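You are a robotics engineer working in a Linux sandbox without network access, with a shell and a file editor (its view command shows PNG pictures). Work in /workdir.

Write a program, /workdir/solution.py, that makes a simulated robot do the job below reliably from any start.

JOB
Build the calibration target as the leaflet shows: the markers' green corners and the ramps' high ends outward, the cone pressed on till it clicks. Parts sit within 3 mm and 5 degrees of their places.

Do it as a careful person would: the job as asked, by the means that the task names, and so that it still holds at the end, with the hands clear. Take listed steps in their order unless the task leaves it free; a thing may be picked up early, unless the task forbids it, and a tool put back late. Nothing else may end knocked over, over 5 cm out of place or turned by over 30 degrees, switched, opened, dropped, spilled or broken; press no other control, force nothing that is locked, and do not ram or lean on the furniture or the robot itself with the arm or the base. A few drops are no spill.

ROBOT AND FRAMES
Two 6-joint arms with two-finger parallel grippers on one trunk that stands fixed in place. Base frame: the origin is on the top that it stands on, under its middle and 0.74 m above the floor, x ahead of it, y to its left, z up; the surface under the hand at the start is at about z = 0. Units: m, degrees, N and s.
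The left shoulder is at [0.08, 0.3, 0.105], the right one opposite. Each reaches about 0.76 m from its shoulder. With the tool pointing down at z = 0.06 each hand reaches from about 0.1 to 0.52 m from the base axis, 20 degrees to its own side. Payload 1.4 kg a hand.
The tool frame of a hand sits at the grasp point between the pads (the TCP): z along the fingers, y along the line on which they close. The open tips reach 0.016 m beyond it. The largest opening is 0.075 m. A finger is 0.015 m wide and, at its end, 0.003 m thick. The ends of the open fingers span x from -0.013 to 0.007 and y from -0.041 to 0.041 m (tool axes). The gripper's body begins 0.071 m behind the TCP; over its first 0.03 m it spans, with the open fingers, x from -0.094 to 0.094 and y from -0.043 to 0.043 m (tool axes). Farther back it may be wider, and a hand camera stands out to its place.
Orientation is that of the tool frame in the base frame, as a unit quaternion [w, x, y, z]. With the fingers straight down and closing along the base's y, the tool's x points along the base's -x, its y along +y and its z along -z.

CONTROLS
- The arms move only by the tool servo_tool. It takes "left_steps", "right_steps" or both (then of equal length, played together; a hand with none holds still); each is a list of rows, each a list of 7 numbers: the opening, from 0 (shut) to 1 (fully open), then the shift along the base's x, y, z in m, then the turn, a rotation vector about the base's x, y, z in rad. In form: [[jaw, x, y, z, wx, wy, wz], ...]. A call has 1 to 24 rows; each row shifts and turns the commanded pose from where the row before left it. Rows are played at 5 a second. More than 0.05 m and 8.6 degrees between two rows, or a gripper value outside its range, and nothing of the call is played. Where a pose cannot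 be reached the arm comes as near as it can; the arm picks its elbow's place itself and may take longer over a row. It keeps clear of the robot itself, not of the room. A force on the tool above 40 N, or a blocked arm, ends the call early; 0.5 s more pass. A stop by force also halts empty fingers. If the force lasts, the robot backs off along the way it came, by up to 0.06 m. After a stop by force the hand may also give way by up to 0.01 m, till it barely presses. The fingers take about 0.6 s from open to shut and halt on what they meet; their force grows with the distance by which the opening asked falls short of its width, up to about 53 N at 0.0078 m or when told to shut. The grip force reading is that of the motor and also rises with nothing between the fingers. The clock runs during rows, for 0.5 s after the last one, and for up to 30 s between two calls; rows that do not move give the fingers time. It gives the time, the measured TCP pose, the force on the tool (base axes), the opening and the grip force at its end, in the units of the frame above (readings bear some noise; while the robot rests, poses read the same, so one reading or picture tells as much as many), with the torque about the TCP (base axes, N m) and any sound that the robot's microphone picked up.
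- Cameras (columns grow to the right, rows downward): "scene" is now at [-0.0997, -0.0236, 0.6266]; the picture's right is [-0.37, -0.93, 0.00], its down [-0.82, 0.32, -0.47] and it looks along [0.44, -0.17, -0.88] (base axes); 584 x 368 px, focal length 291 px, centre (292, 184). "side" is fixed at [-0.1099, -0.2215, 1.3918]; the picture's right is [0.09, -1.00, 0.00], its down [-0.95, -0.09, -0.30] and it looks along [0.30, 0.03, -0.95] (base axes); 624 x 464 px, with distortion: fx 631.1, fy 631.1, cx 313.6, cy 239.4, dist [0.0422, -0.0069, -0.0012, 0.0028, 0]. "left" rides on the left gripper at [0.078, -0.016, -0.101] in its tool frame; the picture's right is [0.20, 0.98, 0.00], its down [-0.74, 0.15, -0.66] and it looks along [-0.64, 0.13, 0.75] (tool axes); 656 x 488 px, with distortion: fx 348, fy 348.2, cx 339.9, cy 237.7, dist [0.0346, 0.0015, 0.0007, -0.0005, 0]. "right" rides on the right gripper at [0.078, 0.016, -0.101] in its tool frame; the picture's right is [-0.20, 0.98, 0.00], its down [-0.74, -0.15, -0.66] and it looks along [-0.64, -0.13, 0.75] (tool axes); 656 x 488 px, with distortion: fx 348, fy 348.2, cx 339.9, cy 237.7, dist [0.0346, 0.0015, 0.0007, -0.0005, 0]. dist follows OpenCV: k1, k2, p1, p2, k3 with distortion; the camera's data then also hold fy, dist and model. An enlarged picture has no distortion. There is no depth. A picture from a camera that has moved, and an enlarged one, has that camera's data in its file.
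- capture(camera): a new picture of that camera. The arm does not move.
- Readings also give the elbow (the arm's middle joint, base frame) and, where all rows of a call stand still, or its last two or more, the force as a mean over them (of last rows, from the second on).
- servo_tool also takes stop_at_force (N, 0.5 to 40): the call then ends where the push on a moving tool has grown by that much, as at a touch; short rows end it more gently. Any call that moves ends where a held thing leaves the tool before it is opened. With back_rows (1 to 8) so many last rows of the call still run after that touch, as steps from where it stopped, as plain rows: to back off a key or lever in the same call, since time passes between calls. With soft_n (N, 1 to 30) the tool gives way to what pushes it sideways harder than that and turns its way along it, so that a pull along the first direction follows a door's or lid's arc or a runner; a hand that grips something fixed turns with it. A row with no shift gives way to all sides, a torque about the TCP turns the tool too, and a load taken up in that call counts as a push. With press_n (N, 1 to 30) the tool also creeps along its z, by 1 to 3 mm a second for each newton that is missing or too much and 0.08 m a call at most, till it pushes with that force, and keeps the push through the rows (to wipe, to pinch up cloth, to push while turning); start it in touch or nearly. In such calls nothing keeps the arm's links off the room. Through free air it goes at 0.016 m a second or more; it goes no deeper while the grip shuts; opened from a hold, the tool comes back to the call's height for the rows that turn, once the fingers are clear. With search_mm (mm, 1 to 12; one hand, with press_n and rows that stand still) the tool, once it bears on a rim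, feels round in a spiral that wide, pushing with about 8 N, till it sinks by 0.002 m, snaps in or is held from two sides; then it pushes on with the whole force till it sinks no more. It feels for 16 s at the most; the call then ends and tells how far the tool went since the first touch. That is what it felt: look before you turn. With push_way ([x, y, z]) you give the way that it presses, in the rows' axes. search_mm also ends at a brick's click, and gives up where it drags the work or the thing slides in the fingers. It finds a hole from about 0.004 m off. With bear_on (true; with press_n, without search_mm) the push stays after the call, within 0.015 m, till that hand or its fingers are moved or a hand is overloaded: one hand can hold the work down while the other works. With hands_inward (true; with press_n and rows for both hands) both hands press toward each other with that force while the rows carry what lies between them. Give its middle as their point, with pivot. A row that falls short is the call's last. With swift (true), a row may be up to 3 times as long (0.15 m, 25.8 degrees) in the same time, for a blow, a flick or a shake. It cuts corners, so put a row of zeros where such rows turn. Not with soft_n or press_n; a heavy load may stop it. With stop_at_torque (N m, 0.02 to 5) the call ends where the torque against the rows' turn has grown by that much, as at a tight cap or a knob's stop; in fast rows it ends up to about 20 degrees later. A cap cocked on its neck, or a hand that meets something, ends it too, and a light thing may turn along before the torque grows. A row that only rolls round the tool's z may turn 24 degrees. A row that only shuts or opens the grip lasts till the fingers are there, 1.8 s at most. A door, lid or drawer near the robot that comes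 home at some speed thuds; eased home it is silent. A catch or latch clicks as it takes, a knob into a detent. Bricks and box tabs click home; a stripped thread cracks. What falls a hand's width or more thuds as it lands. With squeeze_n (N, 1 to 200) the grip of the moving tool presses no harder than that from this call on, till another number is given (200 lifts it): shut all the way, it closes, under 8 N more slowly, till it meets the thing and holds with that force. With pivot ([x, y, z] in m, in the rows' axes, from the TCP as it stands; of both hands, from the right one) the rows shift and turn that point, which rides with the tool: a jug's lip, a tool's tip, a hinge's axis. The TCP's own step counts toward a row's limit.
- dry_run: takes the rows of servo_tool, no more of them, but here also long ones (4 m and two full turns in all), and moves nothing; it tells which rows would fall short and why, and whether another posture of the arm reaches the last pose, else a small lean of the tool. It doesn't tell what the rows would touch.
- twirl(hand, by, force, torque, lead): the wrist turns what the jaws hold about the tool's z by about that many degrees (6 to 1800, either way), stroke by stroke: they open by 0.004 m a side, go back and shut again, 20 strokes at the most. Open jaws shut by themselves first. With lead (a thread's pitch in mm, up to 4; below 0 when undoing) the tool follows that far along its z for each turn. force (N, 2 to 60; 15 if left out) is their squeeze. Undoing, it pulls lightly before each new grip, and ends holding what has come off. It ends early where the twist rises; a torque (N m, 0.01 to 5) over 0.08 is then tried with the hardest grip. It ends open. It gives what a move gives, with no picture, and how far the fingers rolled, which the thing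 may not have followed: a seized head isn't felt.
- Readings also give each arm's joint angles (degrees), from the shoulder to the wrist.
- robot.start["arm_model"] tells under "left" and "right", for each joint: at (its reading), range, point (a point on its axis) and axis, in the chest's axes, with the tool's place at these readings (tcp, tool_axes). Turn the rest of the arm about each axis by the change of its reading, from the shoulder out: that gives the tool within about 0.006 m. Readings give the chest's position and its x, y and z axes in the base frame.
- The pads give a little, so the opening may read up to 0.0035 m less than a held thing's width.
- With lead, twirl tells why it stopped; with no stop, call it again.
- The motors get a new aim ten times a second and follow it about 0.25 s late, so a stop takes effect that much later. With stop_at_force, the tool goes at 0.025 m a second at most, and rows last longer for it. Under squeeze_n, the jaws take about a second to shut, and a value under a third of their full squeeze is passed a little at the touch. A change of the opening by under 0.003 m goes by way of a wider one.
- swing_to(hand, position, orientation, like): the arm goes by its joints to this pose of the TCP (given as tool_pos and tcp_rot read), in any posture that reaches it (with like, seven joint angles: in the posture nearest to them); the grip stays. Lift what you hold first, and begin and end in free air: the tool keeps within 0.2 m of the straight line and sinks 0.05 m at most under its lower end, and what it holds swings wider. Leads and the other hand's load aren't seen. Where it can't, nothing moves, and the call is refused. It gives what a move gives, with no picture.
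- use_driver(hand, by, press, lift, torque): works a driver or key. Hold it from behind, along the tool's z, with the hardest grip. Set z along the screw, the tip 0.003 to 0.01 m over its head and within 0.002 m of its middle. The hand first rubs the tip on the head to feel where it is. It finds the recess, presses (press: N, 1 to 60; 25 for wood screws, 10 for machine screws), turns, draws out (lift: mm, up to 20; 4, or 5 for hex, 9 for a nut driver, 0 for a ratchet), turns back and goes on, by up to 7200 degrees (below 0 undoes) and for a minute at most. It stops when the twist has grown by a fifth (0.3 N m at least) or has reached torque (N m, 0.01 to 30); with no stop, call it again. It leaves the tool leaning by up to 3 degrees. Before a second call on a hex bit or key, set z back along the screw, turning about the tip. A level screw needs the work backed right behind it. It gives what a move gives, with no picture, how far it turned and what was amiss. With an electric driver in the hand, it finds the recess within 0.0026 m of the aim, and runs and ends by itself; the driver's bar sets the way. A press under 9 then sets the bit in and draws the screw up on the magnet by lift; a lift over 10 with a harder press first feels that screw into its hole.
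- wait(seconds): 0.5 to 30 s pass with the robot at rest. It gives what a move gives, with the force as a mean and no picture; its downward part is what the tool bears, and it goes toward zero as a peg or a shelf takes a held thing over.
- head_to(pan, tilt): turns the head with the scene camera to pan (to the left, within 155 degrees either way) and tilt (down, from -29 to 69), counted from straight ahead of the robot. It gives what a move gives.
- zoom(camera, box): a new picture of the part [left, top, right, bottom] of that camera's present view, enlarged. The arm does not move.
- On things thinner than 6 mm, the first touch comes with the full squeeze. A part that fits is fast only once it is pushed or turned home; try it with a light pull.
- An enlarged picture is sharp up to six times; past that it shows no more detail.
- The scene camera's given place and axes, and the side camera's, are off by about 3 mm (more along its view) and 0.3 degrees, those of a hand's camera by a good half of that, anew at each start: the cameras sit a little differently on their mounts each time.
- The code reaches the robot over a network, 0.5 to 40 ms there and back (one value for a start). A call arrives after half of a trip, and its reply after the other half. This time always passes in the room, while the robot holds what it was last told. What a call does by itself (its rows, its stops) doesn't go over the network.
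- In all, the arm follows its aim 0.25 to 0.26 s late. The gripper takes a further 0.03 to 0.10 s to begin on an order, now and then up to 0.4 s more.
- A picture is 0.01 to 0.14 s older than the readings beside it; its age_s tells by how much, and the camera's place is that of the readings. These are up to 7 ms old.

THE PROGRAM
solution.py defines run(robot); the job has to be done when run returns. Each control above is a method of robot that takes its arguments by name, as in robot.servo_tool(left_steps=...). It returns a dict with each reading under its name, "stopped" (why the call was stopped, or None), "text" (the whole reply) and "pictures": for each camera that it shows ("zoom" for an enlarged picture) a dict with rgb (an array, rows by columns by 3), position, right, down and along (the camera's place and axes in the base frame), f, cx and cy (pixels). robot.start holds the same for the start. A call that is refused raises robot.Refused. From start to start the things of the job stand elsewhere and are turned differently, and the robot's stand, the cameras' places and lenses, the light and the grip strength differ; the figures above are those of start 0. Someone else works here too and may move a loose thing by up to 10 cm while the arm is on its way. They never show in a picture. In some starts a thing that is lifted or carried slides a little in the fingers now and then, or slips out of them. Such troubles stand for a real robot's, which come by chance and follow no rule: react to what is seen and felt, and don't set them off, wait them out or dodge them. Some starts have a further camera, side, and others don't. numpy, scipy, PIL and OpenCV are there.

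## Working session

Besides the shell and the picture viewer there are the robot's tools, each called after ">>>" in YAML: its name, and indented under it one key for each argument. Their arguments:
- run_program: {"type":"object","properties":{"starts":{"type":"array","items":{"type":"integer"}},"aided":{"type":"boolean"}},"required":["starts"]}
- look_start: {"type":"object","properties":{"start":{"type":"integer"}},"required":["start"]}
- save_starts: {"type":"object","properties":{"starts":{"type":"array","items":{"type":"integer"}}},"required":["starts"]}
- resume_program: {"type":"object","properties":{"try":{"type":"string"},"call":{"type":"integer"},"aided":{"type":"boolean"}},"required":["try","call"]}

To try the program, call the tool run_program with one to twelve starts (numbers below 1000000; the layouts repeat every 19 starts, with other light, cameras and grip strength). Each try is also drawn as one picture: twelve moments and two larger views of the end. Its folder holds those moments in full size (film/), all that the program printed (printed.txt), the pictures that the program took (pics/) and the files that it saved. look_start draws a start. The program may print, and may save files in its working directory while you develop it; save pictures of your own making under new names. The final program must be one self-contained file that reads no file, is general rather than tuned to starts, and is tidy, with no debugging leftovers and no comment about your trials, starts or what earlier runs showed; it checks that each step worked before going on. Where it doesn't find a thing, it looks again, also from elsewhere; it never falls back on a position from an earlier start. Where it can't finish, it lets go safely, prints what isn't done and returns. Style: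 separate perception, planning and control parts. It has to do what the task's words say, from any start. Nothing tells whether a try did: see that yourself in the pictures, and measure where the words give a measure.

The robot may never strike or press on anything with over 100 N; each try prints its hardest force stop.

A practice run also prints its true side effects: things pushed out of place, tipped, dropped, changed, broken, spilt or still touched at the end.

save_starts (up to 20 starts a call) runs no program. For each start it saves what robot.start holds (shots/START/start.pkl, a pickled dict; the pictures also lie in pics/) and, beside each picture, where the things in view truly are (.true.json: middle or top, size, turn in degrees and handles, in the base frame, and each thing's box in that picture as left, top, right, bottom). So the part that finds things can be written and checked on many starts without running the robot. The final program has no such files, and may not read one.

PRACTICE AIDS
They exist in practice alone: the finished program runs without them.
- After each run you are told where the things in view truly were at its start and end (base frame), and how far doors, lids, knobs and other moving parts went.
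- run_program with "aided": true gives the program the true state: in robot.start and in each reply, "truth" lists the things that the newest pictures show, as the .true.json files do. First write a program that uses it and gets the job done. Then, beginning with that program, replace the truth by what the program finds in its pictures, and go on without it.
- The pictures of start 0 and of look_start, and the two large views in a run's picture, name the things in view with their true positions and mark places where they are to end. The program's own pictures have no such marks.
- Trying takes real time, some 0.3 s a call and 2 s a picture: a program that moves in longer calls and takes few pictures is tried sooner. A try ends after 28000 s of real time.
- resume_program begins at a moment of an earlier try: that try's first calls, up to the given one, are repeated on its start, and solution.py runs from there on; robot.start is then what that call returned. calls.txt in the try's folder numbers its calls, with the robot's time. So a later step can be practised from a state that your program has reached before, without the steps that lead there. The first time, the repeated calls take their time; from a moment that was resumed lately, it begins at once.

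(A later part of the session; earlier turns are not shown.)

>>> run_program:
  starts: [21,22,25,26,27,29,31,32,33,37]
  aided: true

```text
start 21: the program ran to its end; ended at 8 s after 13 calls; force stops 0; side effects: none; picture: runs/005_start21/film.png
truly, at the start (base frame, m): medium ball post middle [0.282, 0.143, 0.044], turned -90.0 degrees; short ball post middle [0.222, 0.027, 0.034], turned -90.0 degrees; short ball post middle [0.222, 0.143, 0.034], turned -90.0 degrees; tall ball post middle [0.282, 0.027, 0.054], turned -90.0 degrees; medium ball post middle [0.222, 0.085, 0.044], turned -90.0 degrees; tall ball post middle [0.282, 0.085, 0.054], turned -90.0 degrees; corner marker middle [0.226, -0.425, 0.02], turned -90.0 degrees; corner marker middle [0.226, -0.495, 0.02], turned 0.0 degrees; corner marker middle [0.298, -0.425, 0.02], turned 0.0 degrees; corner marker middle [0.298, -0.565, 0.02], turned 180.0 degrees; ramp block middle [0.226, -0.565, 0.029], turned -90.0 degrees; ramp block middle [0.298, -0.495, 0.029], turned 0.0 degrees; steel spindle middle [0.365, 0.015, 0.038], turned -90.0 degrees; large step disc middle [0.406, -0.539, 0.006], turned -76.0 degrees; medium step disc middle [0.476, 0.06, 0.006], turned -73.0 degrees; small step disc middle [0.395, -0.381, 0.006], turned -124.0 degrees
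truly, at the end (base frame, m): medium ball post middle [0.282, 0.143, 0.044], turned -90.0 degrees; short ball post middle [0.222, 0.027, 0.034], turned -90.0 degrees; short ball post middle [0.222, 0.143, 0.034], turned -90.0 degrees; tall ball post middle [0.282, 0.027, 0.054], turned -90.0 degrees; medium ball post middle [0.222, 0.085, 0.044], turned -90.0 degrees; tall ball post middle [0.282, 0.085, 0.054], turned -90.0 degrees; corner marker middle [0.226, -0.425, 0.02], turned -90.0 degrees; corner marker middle [0.226, -0.495, 0.02], turned 0.0 degrees; corner marker middle [0.298, -0.425, 0.02], turned 0.0 degrees; corner marker middle [0.298, -0.565, 0.02], turned 180.0 degrees; ramp block middle [0.226, -0.565, 0.029], turned -90.0 degrees; ramp block middle [0.298, -0.495, 0.029], turned 0.0 degrees; steel spindle middle [0.365, 0.015, 0.038], turned -90.0 degrees; large step disc middle [0.406, -0.539, 0.006], turned -76.0 degrees; medium step disc middle [0.476, 0.06, 0.006], turned -73.0 degrees; small step disc middle [0.395, -0.381, 0.006], turned -124.0 degrees

start 22: the program ran to its end; ended at 9 s after 13 calls; force stops 0; side effects: none; picture: runs/005_start22/film.png
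truly, at the start (base frame, m): medium ball post middle [0.282, 0.143, 0.044], turned -90.0 degrees; short ball post middle [0.222, 0.027, 0.034], turned -90.0 degrees; short ball post middle [0.222, 0.143, 0.034], turned -90.0 degrees; tall ball post middle [0.282, 0.027, 0.054], turned -90.0 degrees; medium ball post middle [0.222, 0.085, 0.044], turned -90.0 degrees; tall ball post middle [0.282, 0.085, 0.054], turned -90.0 degrees; corner marker middle [0.226, -0.425, 0.02], turned -90.0 degrees; corner marker middle [0.226, -0.495, 0.02], turned 0.0 degrees; corner marker middle [0.298, -0.425, 0.02], turned 0.0 degrees; corner marker middle [0.298, -0.565, 0.02], turned 180.0 degrees; ramp block middle [0.226, -0.565, 0.029], turned -90.0 degrees; ramp block middle [0.298, -0.495, 0.029], turned 0.0 degrees; steel spindle middle [0.365, 0.015, 0.038], turned -90.0 degrees; large step disc middle [0.419, -0.531, 0.006], turned -81.0 degrees; medium step disc middle [0.425, 0.115, 0.006], turned -101.0 degrees; small step disc middle [0.445, -0.436, 0.006], turned -103.0 degrees
truly, at the end (base frame, m): medium ball post middle [0.282, 0.143, 0.044], turned -90.0 degrees; short ball post middle [0.222, 0.027, 0.034], turned -90.0 degrees; short ball post middle [0.222, 0.143, 0.034], turned -90.0 degrees; tall ball post middle [0.282, 0.027, 0.054], turned -90.0 degrees; medium ball post middle [0.222, 0.085, 0.044], turned -90.0 degrees; tall ball post middle [0.282, 0.085, 0.054], turned -90.0 degrees; corner marker middle [0.226, -0.425, 0.02], turned -90.0 degrees; corner marker middle [0.226, -0.495, 0.02], turned 0.0 degrees; corner marker middle [0.298, -0.425, 0.02], turned 0.0 degrees; corner marker middle [0.298, -0.565, 0.02], turned 180.0 degrees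; ramp block middle [0.226, -0.565, 0.029], turned -90.0 degrees; ramp block middle [0.298, -0.495, 0.029], turned 0.0 degrees; steel spindle middle [0.365, 0.015, 0.038], turned -90.0 degrees; large step disc middle [0.419, -0.531, 0.006], turned -81.0 degrees; medium step disc middle [0.425, 0.115, 0.006], turned -101.0 degrees; small step disc middle [0.445, -0.436, 0.006], turned -103.0 degrees

start 25: the program ran to its end; ended at 9 s after 13 calls; force stops 0; side effects: none; picture: runs/005_start25/film.png
truly, at the start (base frame, m): medium ball post middle [0.282, 0.143, 0.044], turned -90.0 degrees; short ball post middle [0.222, 0.027, 0.034], turned -90.0 degrees; short ball post middle [0.222, 0.143, 0.034], turned -90.0 degrees; tall ball post middle [0.282, 0.027, 0.054], turned -90.0 degrees; medium ball post middle [0.222, 0.085, 0.044], turned -90.0 degrees; tall ball post middle [0.282, 0.085, 0.054], turned -90.0 degrees; corner marker middle [0.226, -0.425, 0.02], turned -90.0 degrees; corner marker middle [0.226, -0.495, 0.02], turned 0.0 degrees; corner marker middle [0.298, -0.425, 0.02], turned 0.0 degrees; corner marker middle [0.298, -0.565, 0.02], turned 180.0 degrees; ramp block middle [0.226, -0.565, 0.029], turned -90.0 degrees; ramp block middle [0.298, -0.495, 0.029], turned 0.0 degrees; steel spindle middle [0.365, 0.015, 0.038], turned -90.0 degrees; large step disc middle [0.497, -0.423, 0.006], turned -113.0 degrees; medium step disc middle [0.374, 0.098, 0.006], turned -63.0 degrees; small step disc middle [0.437, -0.343, 0.006], turned -111.0 degrees
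truly, at the end (base frame, m): medium ball post middle [0.282, 0.143, 0.044], turned -90.0 degrees; short ball post middle [0.222, 0.027, 0.034], turned -90.0 degrees; short ball post middle [0.222, 0.143, 0.034], turned -90.0 degrees; tall ball post middle [0.282, 0.027, 0.054], turned -90.0 degrees; medium ball post middle [0.222, 0.085, 0.044], turned -90.0 degrees; tall ball post middle [0.282, 0.085, 0.054], turned -90.0 degrees; corner marker middle [0.226, -0.425, 0.02], turned -90.0 degrees; corner marker middle [0.226, -0.495, 0.02], turned 0.0 degrees; corner marker middle [0.298, -0.425, 0.02], turned 0.0 degrees; corner marker middle [0.298, -0.565, 0.02], turned 180.0 degrees; ramp block middle [0.226, -0.565, 0.029], turned -90.0 degrees; ramp block middle [0.298, -0.495, 0.029], turned 0.0 degrees; steel spindle middle [0.365, 0.015, 0.038], turned -90.0 degrees; large step disc middle [0.497, -0.423, 0.006], turned -113.0 degrees; medium step disc middle [0.374, 0.098, 0.006], turned -63.0 degrees; small step disc middle [0.437, -0.343, 0.006], turned -111.0 degrees

start 26: the program ran to its end; ended at 9 s after 13 calls; force stops 0; side effects: none; picture: runs/005_start26/film.png
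truly, at the start (base frame, m): medium ball post middle [0.282, 0.143, 0.044], turned -90.0 degrees; short ball post middle [0.222, 0.027, 0.034], turned -90.0 degrees; short ball post middle [0.222, 0.143, 0.034], turned -90.0 degrees; tall ball post middle [0.282, 0.027, 0.054], turned -90.0 degrees; medium ball post middle [0.222, 0.085, 0.044], turned -90.0 degrees; tall ball post middle [0.282, 0.085, 0.054], turned -90.0 degrees; corner marker middle [0.226, -0.425, 0.02], turned -90.0 degrees; corner marker middle [0.226, -0.495, 0.02], turned 0.0 degrees; corner marker middle [0.298, -0.425, 0.02], turned 0.0 degrees; corner marker middle [0.298, -0.565, 0.02], turned 180.0 degrees; ramp block middle [0.226, -0.565, 0.029], turned -90.0 degrees; ramp block middle [0.298, -0.495, 0.029], turned 0.0 degrees; steel spindle middle [0.365, 0.015, 0.038], turned -90.0 degrees; large step disc middle [0.482, -0.503, 0.006], turned -115.0 degrees; medium step disc middle [0.433, 0.076, 0.006], turned -75.0 degrees; small step disc middle [0.445, -0.333, 0.006], turned -64.0 degrees
truly, at the end (base frame, m): medium ball post middle [0.282, 0.143, 0.044], turned -90.0 degrees; short ball post middle [0.222, 0.027, 0.034], turned -90.0 degrees; short ball post middle [0.222, 0.143, 0.034], turned -90.0 degrees; tall ball post middle [0.282, 0.027, 0.054], turned -90.0 degrees; medium ball post middle [0.222, 0.085, 0.044], turned -90.0 degrees; tall ball post middle [0.282, 0.085, 0.054], turned -90.0 degrees; corner marker middle [0.226, -0.425, 0.02], turned -90.0 degrees; corner marker middle [0.226, -0.495, 0.02], turned 0.0 degrees; corner marker middle [0.298, -0.425, 0.02], turned 0.0 degrees; corner marker middle [0.298, -0.565, 0.02], turned 180.0 degrees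; ramp block middle [0.226, -0.565, 0.029], turned -90.0 degrees; ramp block middle [0.298, -0.495, 0.029], turned 0.0 degrees; steel spindle middle [0.365, 0.015, 0.038], turned -90.0 degrees; large step disc middle [0.482, -0.503, 0.006], turned -115.0 degrees; medium step disc middle [0.433, 0.076, 0.006], turned -75.0 degrees; small step disc middle [0.445, -0.333, 0.006], turned -64.0 degrees

start 27: the program ran to its end; ended at 8 s after 13 calls; force stops 0; side effects: none; picture: runs/005_start27/film.png
truly, at the start (base frame, m): medium ball post middle [0.282, 0.143, 0.044], turned -90.0 degrees; short ball post middle [0.222, 0.027, 0.034], turned -90.0 degrees; short ball post middle [0.222, 0.143, 0.034], turned -90.0 degrees; tall ball post middle [0.282, 0.027, 0.054], turned -90.0 degrees; medium ball post middle [0.222, 0.085, 0.044], turned -90.0 degrees; tall ball post middle [0.282, 0.085, 0.054], turned -90.0 degrees; corner marker middle [0.226, -0.425, 0.02], turned -90.0 degrees; corner marker middle [0.226, -0.495, 0.02], turned 0.0 degrees; corner marker middle [0.298, -0.425, 0.02], turned 0.0 degrees; corner marker middle [0.298, -0.565, 0.02], turned 180.0 degrees; ramp block middle [0.226, -0.565, 0.029], turned -90.0 degrees; ramp block middle [0.298, -0.495, 0.029], turned 0.0 degrees; steel spindle middle [0.365, 0.015, 0.038], turned -90.0 degrees; large step disc middle [0.395, -0.498, 0.006], turned -84.0 degrees; medium step disc middle [0.454, 0.025, 0.006], turned -58.0 degrees; small step disc middle [0.409, -0.419, 0.006], turned -84.0 degrees
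truly, at the end (base frame, m): medium ball post middle [0.282, 0.143, 0.044], turned -90.0 degrees; short ball post middle [0.222, 0.027, 0.034], turned -90.0 degrees; short ball post middle [0.222, 0.143, 0.034], turned -90.0 degrees; tall ball post middle [0.282, 0.027, 0.054], turned -90.0 degrees; medium ball post middle [0.222, 0.085, 0.044], turned -90.0 degrees; tall ball post middle [0.282, 0.085, 0.054], turned -90.0 degrees; corner marker middle [0.226, -0.425, 0.02], turned -90.0 degrees; corner marker middle [0.226, -0.495, 0.02], turned 0.0 degrees; corner marker middle [0.298, -0.425, 0.02], turned 0.0 degrees; corner marker middle [0.298, -0.565, 0.02], turned 180.0 degrees; ramp block middle [0.226, -0.565, 0.029], turned -90.0 degrees; ramp block middle [0.298, -0.495, 0.029], turned 0.0 degrees; steel spindle middle [0.365, 0.015, 0.038], turned -90.0 degrees; large step disc middle [0.395, -0.498, 0.006], turned -84.0 degrees; medium step disc middle [0.454, 0.025, 0.006], turned -58.0 degrees; small step disc middle [0.409, -0.419, 0.006], turned -84.0 degrees

start 29: the program ran to its end; ended at 9 s after 13 calls; force stops 0; side effects: none; picture: runs/005_start29/film.png
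truly, at the start (base frame, m): medium ball post middle [0.282, 0.143, 0.044], turned -90.0 degrees; short ball post middle [0.222, 0.027, 0.034], turned -90.0 degrees; short ball post middle [0.222, 0.143, 0.034], turned -90.0 degrees; tall ball post middle [0.282, 0.027, 0.054], turned -90.0 degrees; medium ball post middle [0.222, 0.085, 0.044], turned -90.0 degrees; tall ball post middle [0.282, 0.085, 0.054], turned -90.0 degrees; corner marker middle [0.226, -0.425, 0.02], turned -90.0 degrees; corner marker middle [0.226, -0.495, 0.02], turned 0.0 degrees; corner marker middle [0.298, -0.425, 0.02], turned 0.0 degrees; corner marker middle [0.298, -0.565, 0.02], turned 180.0 degrees; ramp block middle [0.226, -0.565, 0.029], turned -90.0 degrees; ramp block middle [0.298, -0.495, 0.029], turned 0.0 degrees; steel spindle middle [0.365, 0.015, 0.038], turned -90.0 degrees; large step disc middle [0.495, -0.422, 0.006], turned -107.0 degrees; medium step disc middle [0.385, 0.087, 0.006], turned -89.0 degrees; small step disc middle [0.404, -0.423, 0.006], turned -67.0 degrees
truly, at the end (base frame, m): medium ball post middle [0.282, 0.143, 0.044], turned -90.0 degrees; short ball post middle [0.222, 0.027, 0.034], turned -90.0 degrees; short ball post middle [0.222, 0.143, 0.034], turned -90.0 degrees; tall ball post middle [0.282, 0.027, 0.054], turned -90.0 degrees; medium ball post middle [0.222, 0.085, 0.044], turned -90.0 degrees; tall ball post middle [0.282, 0.085, 0.054], turned -90.0 degrees; corner marker middle [0.226, -0.425, 0.02], turned -90.0 degrees; corner marker middle [0.226, -0.495, 0.02], turned 0.0 degrees; corner marker middle [0.298, -0.425, 0.02], turned 0.0 degrees; corner marker middle [0.298, -0.565, 0.02], turned 180.0 degrees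; ramp block middle [0.226, -0.565, 0.029], turned -90.0 degrees; ramp block middle [0.298, -0.495, 0.029], turned 0.0 degrees; steel spindle middle [0.365, 0.015, 0.038], turned -90.0 degrees; large step disc middle [0.495, -0.422, 0.006], turned -107.0 degrees; medium step disc middle [0.385, 0.087, 0.006], turned -89.0 degrees; small step disc middle [0.404, -0.423, 0.006], turned -67.0 degrees

start 31: the program ran to its end; ended at 7 s after 13 calls; force stops 0; side effects: none; picture: runs/005_start31/film.png
truly, at the start (base frame, m): medium ball post middle [0.282, 0.143, 0.044], turned -90.0 degrees; short ball post middle [0.222, 0.027, 0.034], turned -90.0 degrees; short ball post middle [0.222, 0.143, 0.034], turned -90.0 degrees; tall ball post middle [0.282, 0.027, 0.054], turned -90.0 degrees; medium ball post middle [0.222, 0.085, 0.044], turned -90.0 degrees; tall ball post middle [0.282, 0.085, 0.054], turned -90.0 degrees; corner marker middle [0.226, -0.425, 0.02], turned -90.0 degrees; corner marker middle [0.226, -0.495, 0.02], turned 0.0 degrees; corner marker middle [0.298, -0.425, 0.02], turned 0.0 degrees; corner marker middle [0.298, -0.565, 0.02], turned 180.0 degrees; ramp block middle [0.226, -0.565, 0.029], turned -90.0 degrees; ramp block middle [0.298, -0.495, 0.029], turned 0.0 degrees; steel spindle middle [0.365, 0.015, 0.038], turned -90.0 degrees; large step disc middle [0.397, -0.548, 0.006], turned -55.0 degrees; medium step disc middle [0.462, 0.086, 0.006], turned -81.0 degrees; small step disc middle [0.392, -0.433, 0.006], turned -114.0 degrees
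truly, at the end (base frame, m): medium ball post middle [0.282, 0.143, 0.044], turned -90.0 degrees; short ball post middle [0.222, 0.027, 0.034], turned -90.0 degrees; short ball post middle [0.222, 0.143, 0.034], turned -90.0 degrees; tall ball post middle [0.282, 0.027, 0.054], turned -90.0 degrees; medium ball post middle [0.222, 0.085, 0.044], turned -90.0 degrees; tall ball post middle [0.282, 0.085, 0.054], turned -90.0 degrees; corner marker middle [0.226, -0.425, 0.02], turned -90.0 degrees; corner marker middle [0.226, -0.495, 0.02], turned 0.0 degrees; corner marker middle [0.298, -0.425, 0.02], turned 0.0 degrees; corner marker middle [0.298, -0.565, 0.02], turned 180.0 degrees; ramp block middle [0.226, -0.565, 0.029], turned -90.0 degrees; ramp block middle [0.298, -0.495, 0.029], turned 0.0 degrees; steel spindle middle [0.365, 0.015, 0.038], turned -90.0 degrees; large step disc middle [0.397, -0.548, 0.006], turned -55.0 degrees; medium step disc middle [0.462, 0.086, 0.006], turned -81.0 degrees; small step disc middle [0.392, -0.433, 0.006], turned -114.0 degrees

start 32: the program ran to its end; ended at 8 s after 13 calls; force stops 0; side effects: none; picture: runs/005_start32/film.png
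truly, at the start (base frame, m): medium ball post middle [0.282, 0.143, 0.044], turned -90.0 degrees; short ball post middle [0.222, 0.027, 0.034], turned -90.0 degrees; short ball post middle [0.222, 0.143, 0.034], turned -90.0 degrees; tall ball post middle [0.282, 0.027, 0.054], turned -90.0 degrees; medium ball post middle [0.222, 0.085, 0.044], turned -90.0 degrees; tall ball post middle [0.282, 0.085, 0.054], turned -90.0 degrees; corner marker middle [0.226, -0.425, 0.02], turned -90.0 degrees; corner marker middle [0.226, -0.495, 0.02], turned 0.0 degrees; corner marker middle [0.298, -0.425, 0.02], turned 0.0 degrees; corner marker middle [0.298, -0.565, 0.02], turned 180.0 degrees; ramp block middle [0.226, -0.565, 0.029], turned -90.0 degrees; ramp block middle [0.298, -0.495, 0.029], turned 0.0 degrees; steel spindle middle [0.365, 0.015, 0.038], turned -90.0 degrees; large step disc middle [0.409, -0.51, 0.006], turned -106.0 degrees; medium step disc middle [0.358, 0.099, 0.006], turned -73.0 degrees; small step disc middle [0.374, -0.433, 0.006], turned -93.0 degrees
truly, at the end (base frame, m): medium ball post middle [0.282, 0.143, 0.044], turned -90.0 degrees; short ball post middle [0.222, 0.027, 0.034], turned -90.0 degrees; short ball post middle [0.222, 0.143, 0.034], turned -90.0 degrees; tall ball post middle [0.282, 0.027, 0.054], turned -90.0 degrees; medium ball post middle [0.222, 0.085, 0.044], turned -90.0 degrees; tall ball post middle [0.282, 0.085, 0.054], turned -90.0 degrees; corner marker middle [0.226, -0.425, 0.02], turned -90.0 degrees; corner marker middle [0.226, -0.495, 0.02], turned 0.0 degrees; corner marker middle [0.298, -0.425, 0.02], turned 0.0 degrees; corner marker middle [0.298, -0.565, 0.02], turned 180.0 degrees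; ramp block middle [0.226, -0.565, 0.029], turned -90.0 degrees; ramp block middle [0.298, -0.495, 0.029], turned 0.0 degrees; steel spindle middle [0.365, 0.015, 0.038], turned -90.0 degrees; large step disc middle [0.409, -0.51, 0.006], turned -106.0 degrees; medium step disc middle [0.358, 0.099, 0.006], turned -73.0 degrees; small step disc middle [0.374, -0.433, 0.006], turned -93.0 degrees

start 33: the program ran to its end; ended at 8 s after 13 calls; force stops 0; side effects: none; picture: runs/005_start33/film.png
truly, at the start (base frame, m): medium ball post middle [0.282, 0.143, 0.044], turned -90.0 degrees; short ball post middle [0.222, 0.027, 0.034], turned -90.0 degrees; short ball post middle [0.222, 0.143, 0.034], turned -90.0 degrees; tall ball post middle [0.282, 0.027, 0.054], turned -90.0 degrees; medium ball post middle [0.222, 0.085, 0.044], turned -90.0 degrees; tall ball post middle [0.282, 0.085, 0.054], turned -90.0 degrees; corner marker middle [0.226, -0.425, 0.02], turned -90.0 degrees; corner marker middle [0.226, -0.495, 0.02], turned 0.0 degrees; corner marker middle [0.298, -0.425, 0.02], turned 0.0 degrees; corner marker middle [0.298, -0.565, 0.02], turned 180.0 degrees; ramp block middle [0.226, -0.565, 0.029], turned -90.0 degrees; ramp block middle [0.298, -0.495, 0.029], turned 0.0 degrees; steel spindle middle [0.365, 0.015, 0.038], turned -90.0 degrees; large step disc middle [0.415, -0.532, 0.006], turned -102.0 degrees; medium step disc middle [0.485, 0.078, 0.006], turned -66.0 degrees; small step disc middle [0.446, -0.437, 0.006], turned -124.0 degrees
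truly, at the end (base frame, m): medium ball post middle [0.282, 0.143, 0.044], turned -90.0 degrees; short ball post middle [0.222, 0.027, 0.034], turned -90.0 degrees; short ball post middle [0.222, 0.143, 0.034], turned -90.0 degrees; tall ball post middle [0.282, 0.027, 0.054], turned -90.0 degrees; medium ball post middle [0.222, 0.085, 0.044], turned -90.0 degrees; tall ball post middle [0.282, 0.085, 0.054], turned -90.0 degrees; corner marker middle [0.226, -0.425, 0.02], turned -90.0 degrees; corner marker middle [0.226, -0.495, 0.02], turned 0.0 degrees; corner marker middle [0.298, -0.425, 0.02], turned 0.0 degrees; corner marker middle [0.298, -0.565, 0.02], turned 180.0 degrees; ramp block middle [0.226, -0.565, 0.029], turned -90.0 degrees; ramp block middle [0.298, -0.495, 0.029], turned 0.0 degrees; steel spindle middle [0.365, 0.015, 0.038], turned -90.0 degrees; large step disc middle [0.415, -0.532, 0.006], turned -102.0 degrees; medium step disc middle [0.485, 0.078, 0.006], turned -66.0 degrees; small step disc middle [0.446, -0.437, 0.006], turned -124.0 degrees

start 37: the program ran to its end; ended at 9 s after 13 calls; force stops 0; side effects: none; picture: runs/005_start37/film.png
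truly, at the start (base frame, m): medium ball post middle [0.282, 0.143, 0.044], turned -90.0 degrees; short ball post middle [0.222, 0.027, 0.034], turned -90.0 degrees; short ball post middle [0.222, 0.143, 0.034], turned -90.0 degrees; tall ball post middle [0.282, 0.027, 0.054], turned -90.0 degrees; medium ball post middle [0.222, 0.085, 0.044], turned -90.0 degrees; tall ball post middle [0.282, 0.085, 0.054], turned -90.0 degrees; corner marker middle [0.226, -0.425, 0.02], turned -90.0 degrees; corner marker middle [0.226, -0.495, 0.02], turned 0.0 degrees; corner marker middle [0.298, -0.425, 0.02], turned 0.0 degrees; corner marker middle [0.298, -0.565, 0.02], turned 180.0 degrees; ramp block middle [0.226, -0.565, 0.029], turned -90.0 degrees; ramp block middle [0.298, -0.495, 0.029], turned 0.0 degrees; steel spindle middle [0.365, 0.015, 0.038], turned -90.0 degrees; large step disc middle [0.381, -0.509, 0.006], turned -85.0 degrees; medium step disc middle [0.406, 0.1, 0.006], turned -123.0 degrees; small step disc middle [0.371, -0.374, 0.006], turned -130.0 degrees
truly, at the end (base frame, m): medium ball post middle [0.282, 0.143, 0.044], turned -90.0 degrees; short ball post middle [0.222, 0.027, 0.034], turned -90.0 degrees; short ball post middle [0.222, 0.143, 0.034], turned -90.0 degrees; tall ball post middle [0.282, 0.027, 0.054], turned -90.0 degrees; medium ball post middle [0.222, 0.085, 0.044], turned -90.0 degrees; tall ball post middle [0.282, 0.085, 0.054], turned -90.0 degrees; corner marker middle [0.226, -0.425, 0.02], turned -90.0 degrees; corner marker middle [0.226, -0.495, 0.02], turned 0.0 degrees; corner marker middle [0.298, -0.425, 0.02], turned 0.0 degrees; corner marker middle [0.298, -0.565, 0.02], turned 180.0 degrees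; ramp block middle [0.226, -0.565, 0.029], turned -90.0 degrees; ramp block middle [0.298, -0.495, 0.029], turned 0.0 degrees; steel spindle middle [0.365, 0.015, 0.038], turned -90.0 degrees; large step disc middle [0.381, -0.509, 0.006], turned -85.0 degrees; medium step disc middle [0.406, 0.1, 0.006], turned -123.0 degrees; small step disc middle [0.371, -0.374, 0.006], turned -130.0 degrees
```

```bash
cd /workdir && ls && wc -l src/* dev/* && cat src/10_geometry.py
```

```text
dev
pics
runs
shots
solution.py
src
start0
view
       208 src/10_geometry.py
       182 src/20_kit.py
       335 src/30_perception.py
   2903891 dev/an1.pkl
        20 dev/an1.py
   2904225 dev/an2.pkl
        21 dev/an2.py
        31 dev/an3.py
        42 dev/an4.py
        52 dev/an5.py
   1264691 dev/an6.pkl
        60 dev/an6.py
        46 dev/an7.py
        81 dev/base0.py
        10 dev/explore3.py
       154 dev/fit0.py
        42 dev/kin0.py
        19 dev/mont.py
        16 dev/util.py
   7074126 total
import itertools
from collections import namedtuple

import cv2
import numpy as np
from scipy.spatial import ConvexHull
from scipy.spatial.transform import Rotation

MM = 1e-3
DEG = np.pi / 180
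EX, EY, EZ = np.eye(3)


# ======================================================================================
# Geometry: poses are 4 x 4 matrices, small motions are [shift, rotation vector]
# ======================================================================================

def norm(v):
    return np.linalg.norm(v, axis=-1)


def unit(v):
    v = np.asarray(v, float)
    return v / np.maximum(norm(v), 1e-12)[..., None]


def rot(vector):
    return Rotation.from_rotvec(vector).as_matrix()


def rotvec(matrix):
    return Rotation.from_matrix(matrix).as_rotvec()


def pose_of(position=(0, 0, 0), rotation=None):
    pose = np.eye(4)
    pose[:3, 3] = position
    if rotation is not None:
        pose[:3, :3] = rotation
    return pose


def inverse(pose):
    return pose_of(-pose[:3, :3].T @ pose[:3, 3], pose[:3, :3].T)


def apply(pose, points):
    return np.asarray(points) @ pose[:3, :3].T + pose[:3, 3]


def shifted(pose, shift):
    return pose_of(pose[:3, 3] + shift, pose[:3, :3])


def motion(step, pivot):
    """The rigid motion that turns about `pivot` by step[3:] and shifts by step[:3]."""
    turn = rot(step[3:])
    return pose_of(pivot + step[:3] - turn @ pivot, turn)


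def step_between(start, end):
    return np.r_[end[:3, 3] - start[:3, 3], rotvec(end[:3, :3] @ start[:3, :3].T)]


def angle_between(a, b):
    return np.arctan2(norm(np.cross(a, b)), np.dot(a, b))


def turn_onto(a, b):
    """The smallest rotation that takes direction a to direction b."""
    return rot(unit(np.cross(a, b)) * angle_between(a, b))


def spread(shift, turn, axes=np.eye(3)):
    """Covariance of a small motion from its deviations along and about `axes`."""
    both = np.kron(np.eye(2), axes)
    return both @ np.diag(np.r_[np.ones(3) * shift, np.ones(3) * turn] ** 2) @ both.T


def circle(radius, centre, count=None):
    """Points and tangents (n x 6) of a level circle."""
    count = count or int(np.clip(radius / (0.3 * MM), 16, 64))
    a = np.arange(count) * 2 * np.pi / count
    out = np.c_[np.cos(a), np.sin(a), 0 * a]
    return np.c_[centre + radius * out, np.cross(EZ, out)]


def line(a, b, spacing=2 * MM):
    """Points and tangents (n x 6) of a straight edge."""
    a, b = np.asarray(a, float), np.asarray(b, float)
    count = max(1, int(norm(b - a) / spacing))
    along = (np.arange(count) + 0.5)[:, None] / count
    return np.c_[a + along * (b - a), np.tile(unit(b - a), (count, 1))]


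def loop(corners, spacing=2 * MM):
    return np.vstack([line(a, b, spacing) for a, b in zip(corners, np.roll(corners, -1, 0))])


def rectangle(half_x, half_y, centre):
    return np.array([(1, 1, 0), (-1, 1, 0), (-1, -1, 0), (1, -1, 0)]) * [half_x, half_y, 0] + centre


NO_EDGES = np.zeros((0, 6))


class Solid:
    """A convex piece of a thing, with the edges that a camera can see on it."""

    def __init__(self, corners, edges=NO_EDGES):
        self.corners, self.edges = np.asarray(corners, float), edges
        self.planes = np.unique(ConvexHull(self.corners).equations.round(7), axis=0)
        self.centre = (self.corners.min(0) + self.corners.max(0)) / 2
        self.radius = norm(self.corners - self.centre).max()

    def contour(self, eye):
        return self.edges

    def skin(self, spacing):
        """Points spread over the surface, with their outward normals (n x 6)."""
        hull, pieces = ConvexHull(self.corners), []
        for triangle, plane in zip(self.corners[hull.simplices], hull.equations):
            n = int(2 * norm(triangle - np.roll(triangle, 1, 0)).max() / spacing) + 1
            i, j = np.tril_indices(n + 1)
            points = np.c_[j, i - j, n - i] @ triangle / n
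            pieces.append(np.c_[points, np.tile(plane[:3], (len(points), 1))])
        skin = np.vstack(pieces)
        return skin[np.unique(np.round(skin[:, :3] / spacing), axis=0, return_index=True)[1]]

    def top(self, xy, pose):
        """Height of the upper surface over each ground point; zero beside the solid."""
        normals = self.planes[:, :3] @ pose[:3, :3].T
        rise = np.where(np.abs(normals[:, 2]) < 1e-6, -1e-6, normals[:, 2])
        level = -(xy @ normals[:, :2].T + self.planes[:, 3] - normals @ pose[:3, 3]) / rise
        upper, lower = level[..., rise > 0].min(-1), level[..., rise < 0].max(-1)
        return np.where(upper >= lower, upper, 0)

    def hides(self, eye, points, margin):
        """Which sight lines from the eye pass through this solid, grown by `margin`."""
        rays = points - eye
        reach = np.clip(rays @ (self.centre - eye) / (rays * rays).sum(1), 0, 1)
        hidden = norm(eye + reach[:, None] * rays - self.centre) < self.radius + abs(margin)
        if hidden.any():
            outside = self.planes[:, :3] @ eye + self.planes[:, 3] - margin
            rate = rays[hidden] @ self.planes[:, :3].T + 1e-15
            crossing = -outside / rate
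            enter = np.where(rate < 0, crossing, 0).max(1)
            leave = np.where(rate > 0, crossing, 1).min(1)
            hidden[hidden] = np.maximum(enter, 0) < np.minimum(leave, 1)
        return hidden


class Turned(Solid):
    """A cylinder or cone round the z axis (sizes in mm); `rims` names the circles that show as edges."""

    def __init__(self, r0, z0, r1, z1, rims=(0, 1)):
        self.ends = (r0 * MM, z0 * MM), (r1 * MM, z1 * MM)
        corners = np.vstack([circle(r, z * EZ, 24)[:, :3] for r, z in self.ends])
        edges = [circle(self.ends[i][0], self.ends[i][1] * EZ) for i in rims]
        super().__init__(corners, np.vstack(edges + [NO_EDGES]))

    def contour(self, eye):
        (r0, z0), (r1, z1) = self.ends
        grazing = (r0 + (r1 - r0) * (eye[2] - z0) / (z1 - z0)) / max(norm(eye[:2]), 1e-9)
        if abs(grazing) >= 1 or z1 - z0 < 5 * MM:
            return self.edges
        sides = [rot(EZ * (np.arctan2(eye[1], eye[0]) + s * np.arccos(grazing))) @ EX for s in (1, -1)]
        return np.vstack([self.edges] + [line(r0 * s + z0 * EZ, r1 * s + z1 * EZ, 1.2 * MM) for s in sides])


class Ball(Solid):
    """A ball on the z axis (sizes in mm)."""

    def __init__(self, radius, z):
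        rings = [circle(radius * np.cos(a), (z + radius * np.sin(a)) * EZ, 16)[:, :3] * MM
                 for a in np.linspace(-1.45, 1.45, 9)]
        super().__init__(np.vstack(rings))

    def contour(self, eye):
        ratio = self.radius / norm(eye - self.centre)
        ring = circle(self.radius * np.sqrt(max(1 - ratio ** 2, 0)), self.radius * ratio * EZ, 48)
        facing = turn_onto(EZ, eye - self.centre)
        return np.c_[self.centre + ring[:, :3] @ facing.T, ring[:, 3:] @ facing.T]


def block(bottom, top):
    """A solid between two matching polygons (in mm), with all of its edges."""
    bottom, top = np.array(bottom) * MM, np.array(top) * MM
    edges = [loop(bottom), loop(top)] + [line(a, b) for a, b in zip(bottom, top)]
    return Solid(np.vstack([bottom, top]), np.vstack(edges))


def box(half_x, half_y, z0, z1, x=0, y=0):
    return block(rectangle(half_x, half_y, [x, y, z0]), rectangle(half_x, half_y, [x, y, z1]))


def slab(half_x, half_y, height, rounding):
    """A plate with rounded corners (sizes in mm); its upper rim is the edge."""
    rim = []
    for quarter, centre in enumerate(rectangle(half_x - rounding, half_y - rounding, height * EZ)):
        rim += [centre + rounding * rot(EZ * (quarter + k / 3) * np.pi / 2) @ EX for k in range(4)]
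    rim = np.array(rim) * MM
    return Solid(np.vstack([rim, rim * [1, 1, 0]]), loop(rim, 3 * MM))


def capsule(a, b, radius):
    directions = unit([d for d in itertools.product((-1, 0, 1), repeat=3) if any(d)])
    return Solid(np.vstack([np.add(end, radius * directions) for end in (a, b)]))
```

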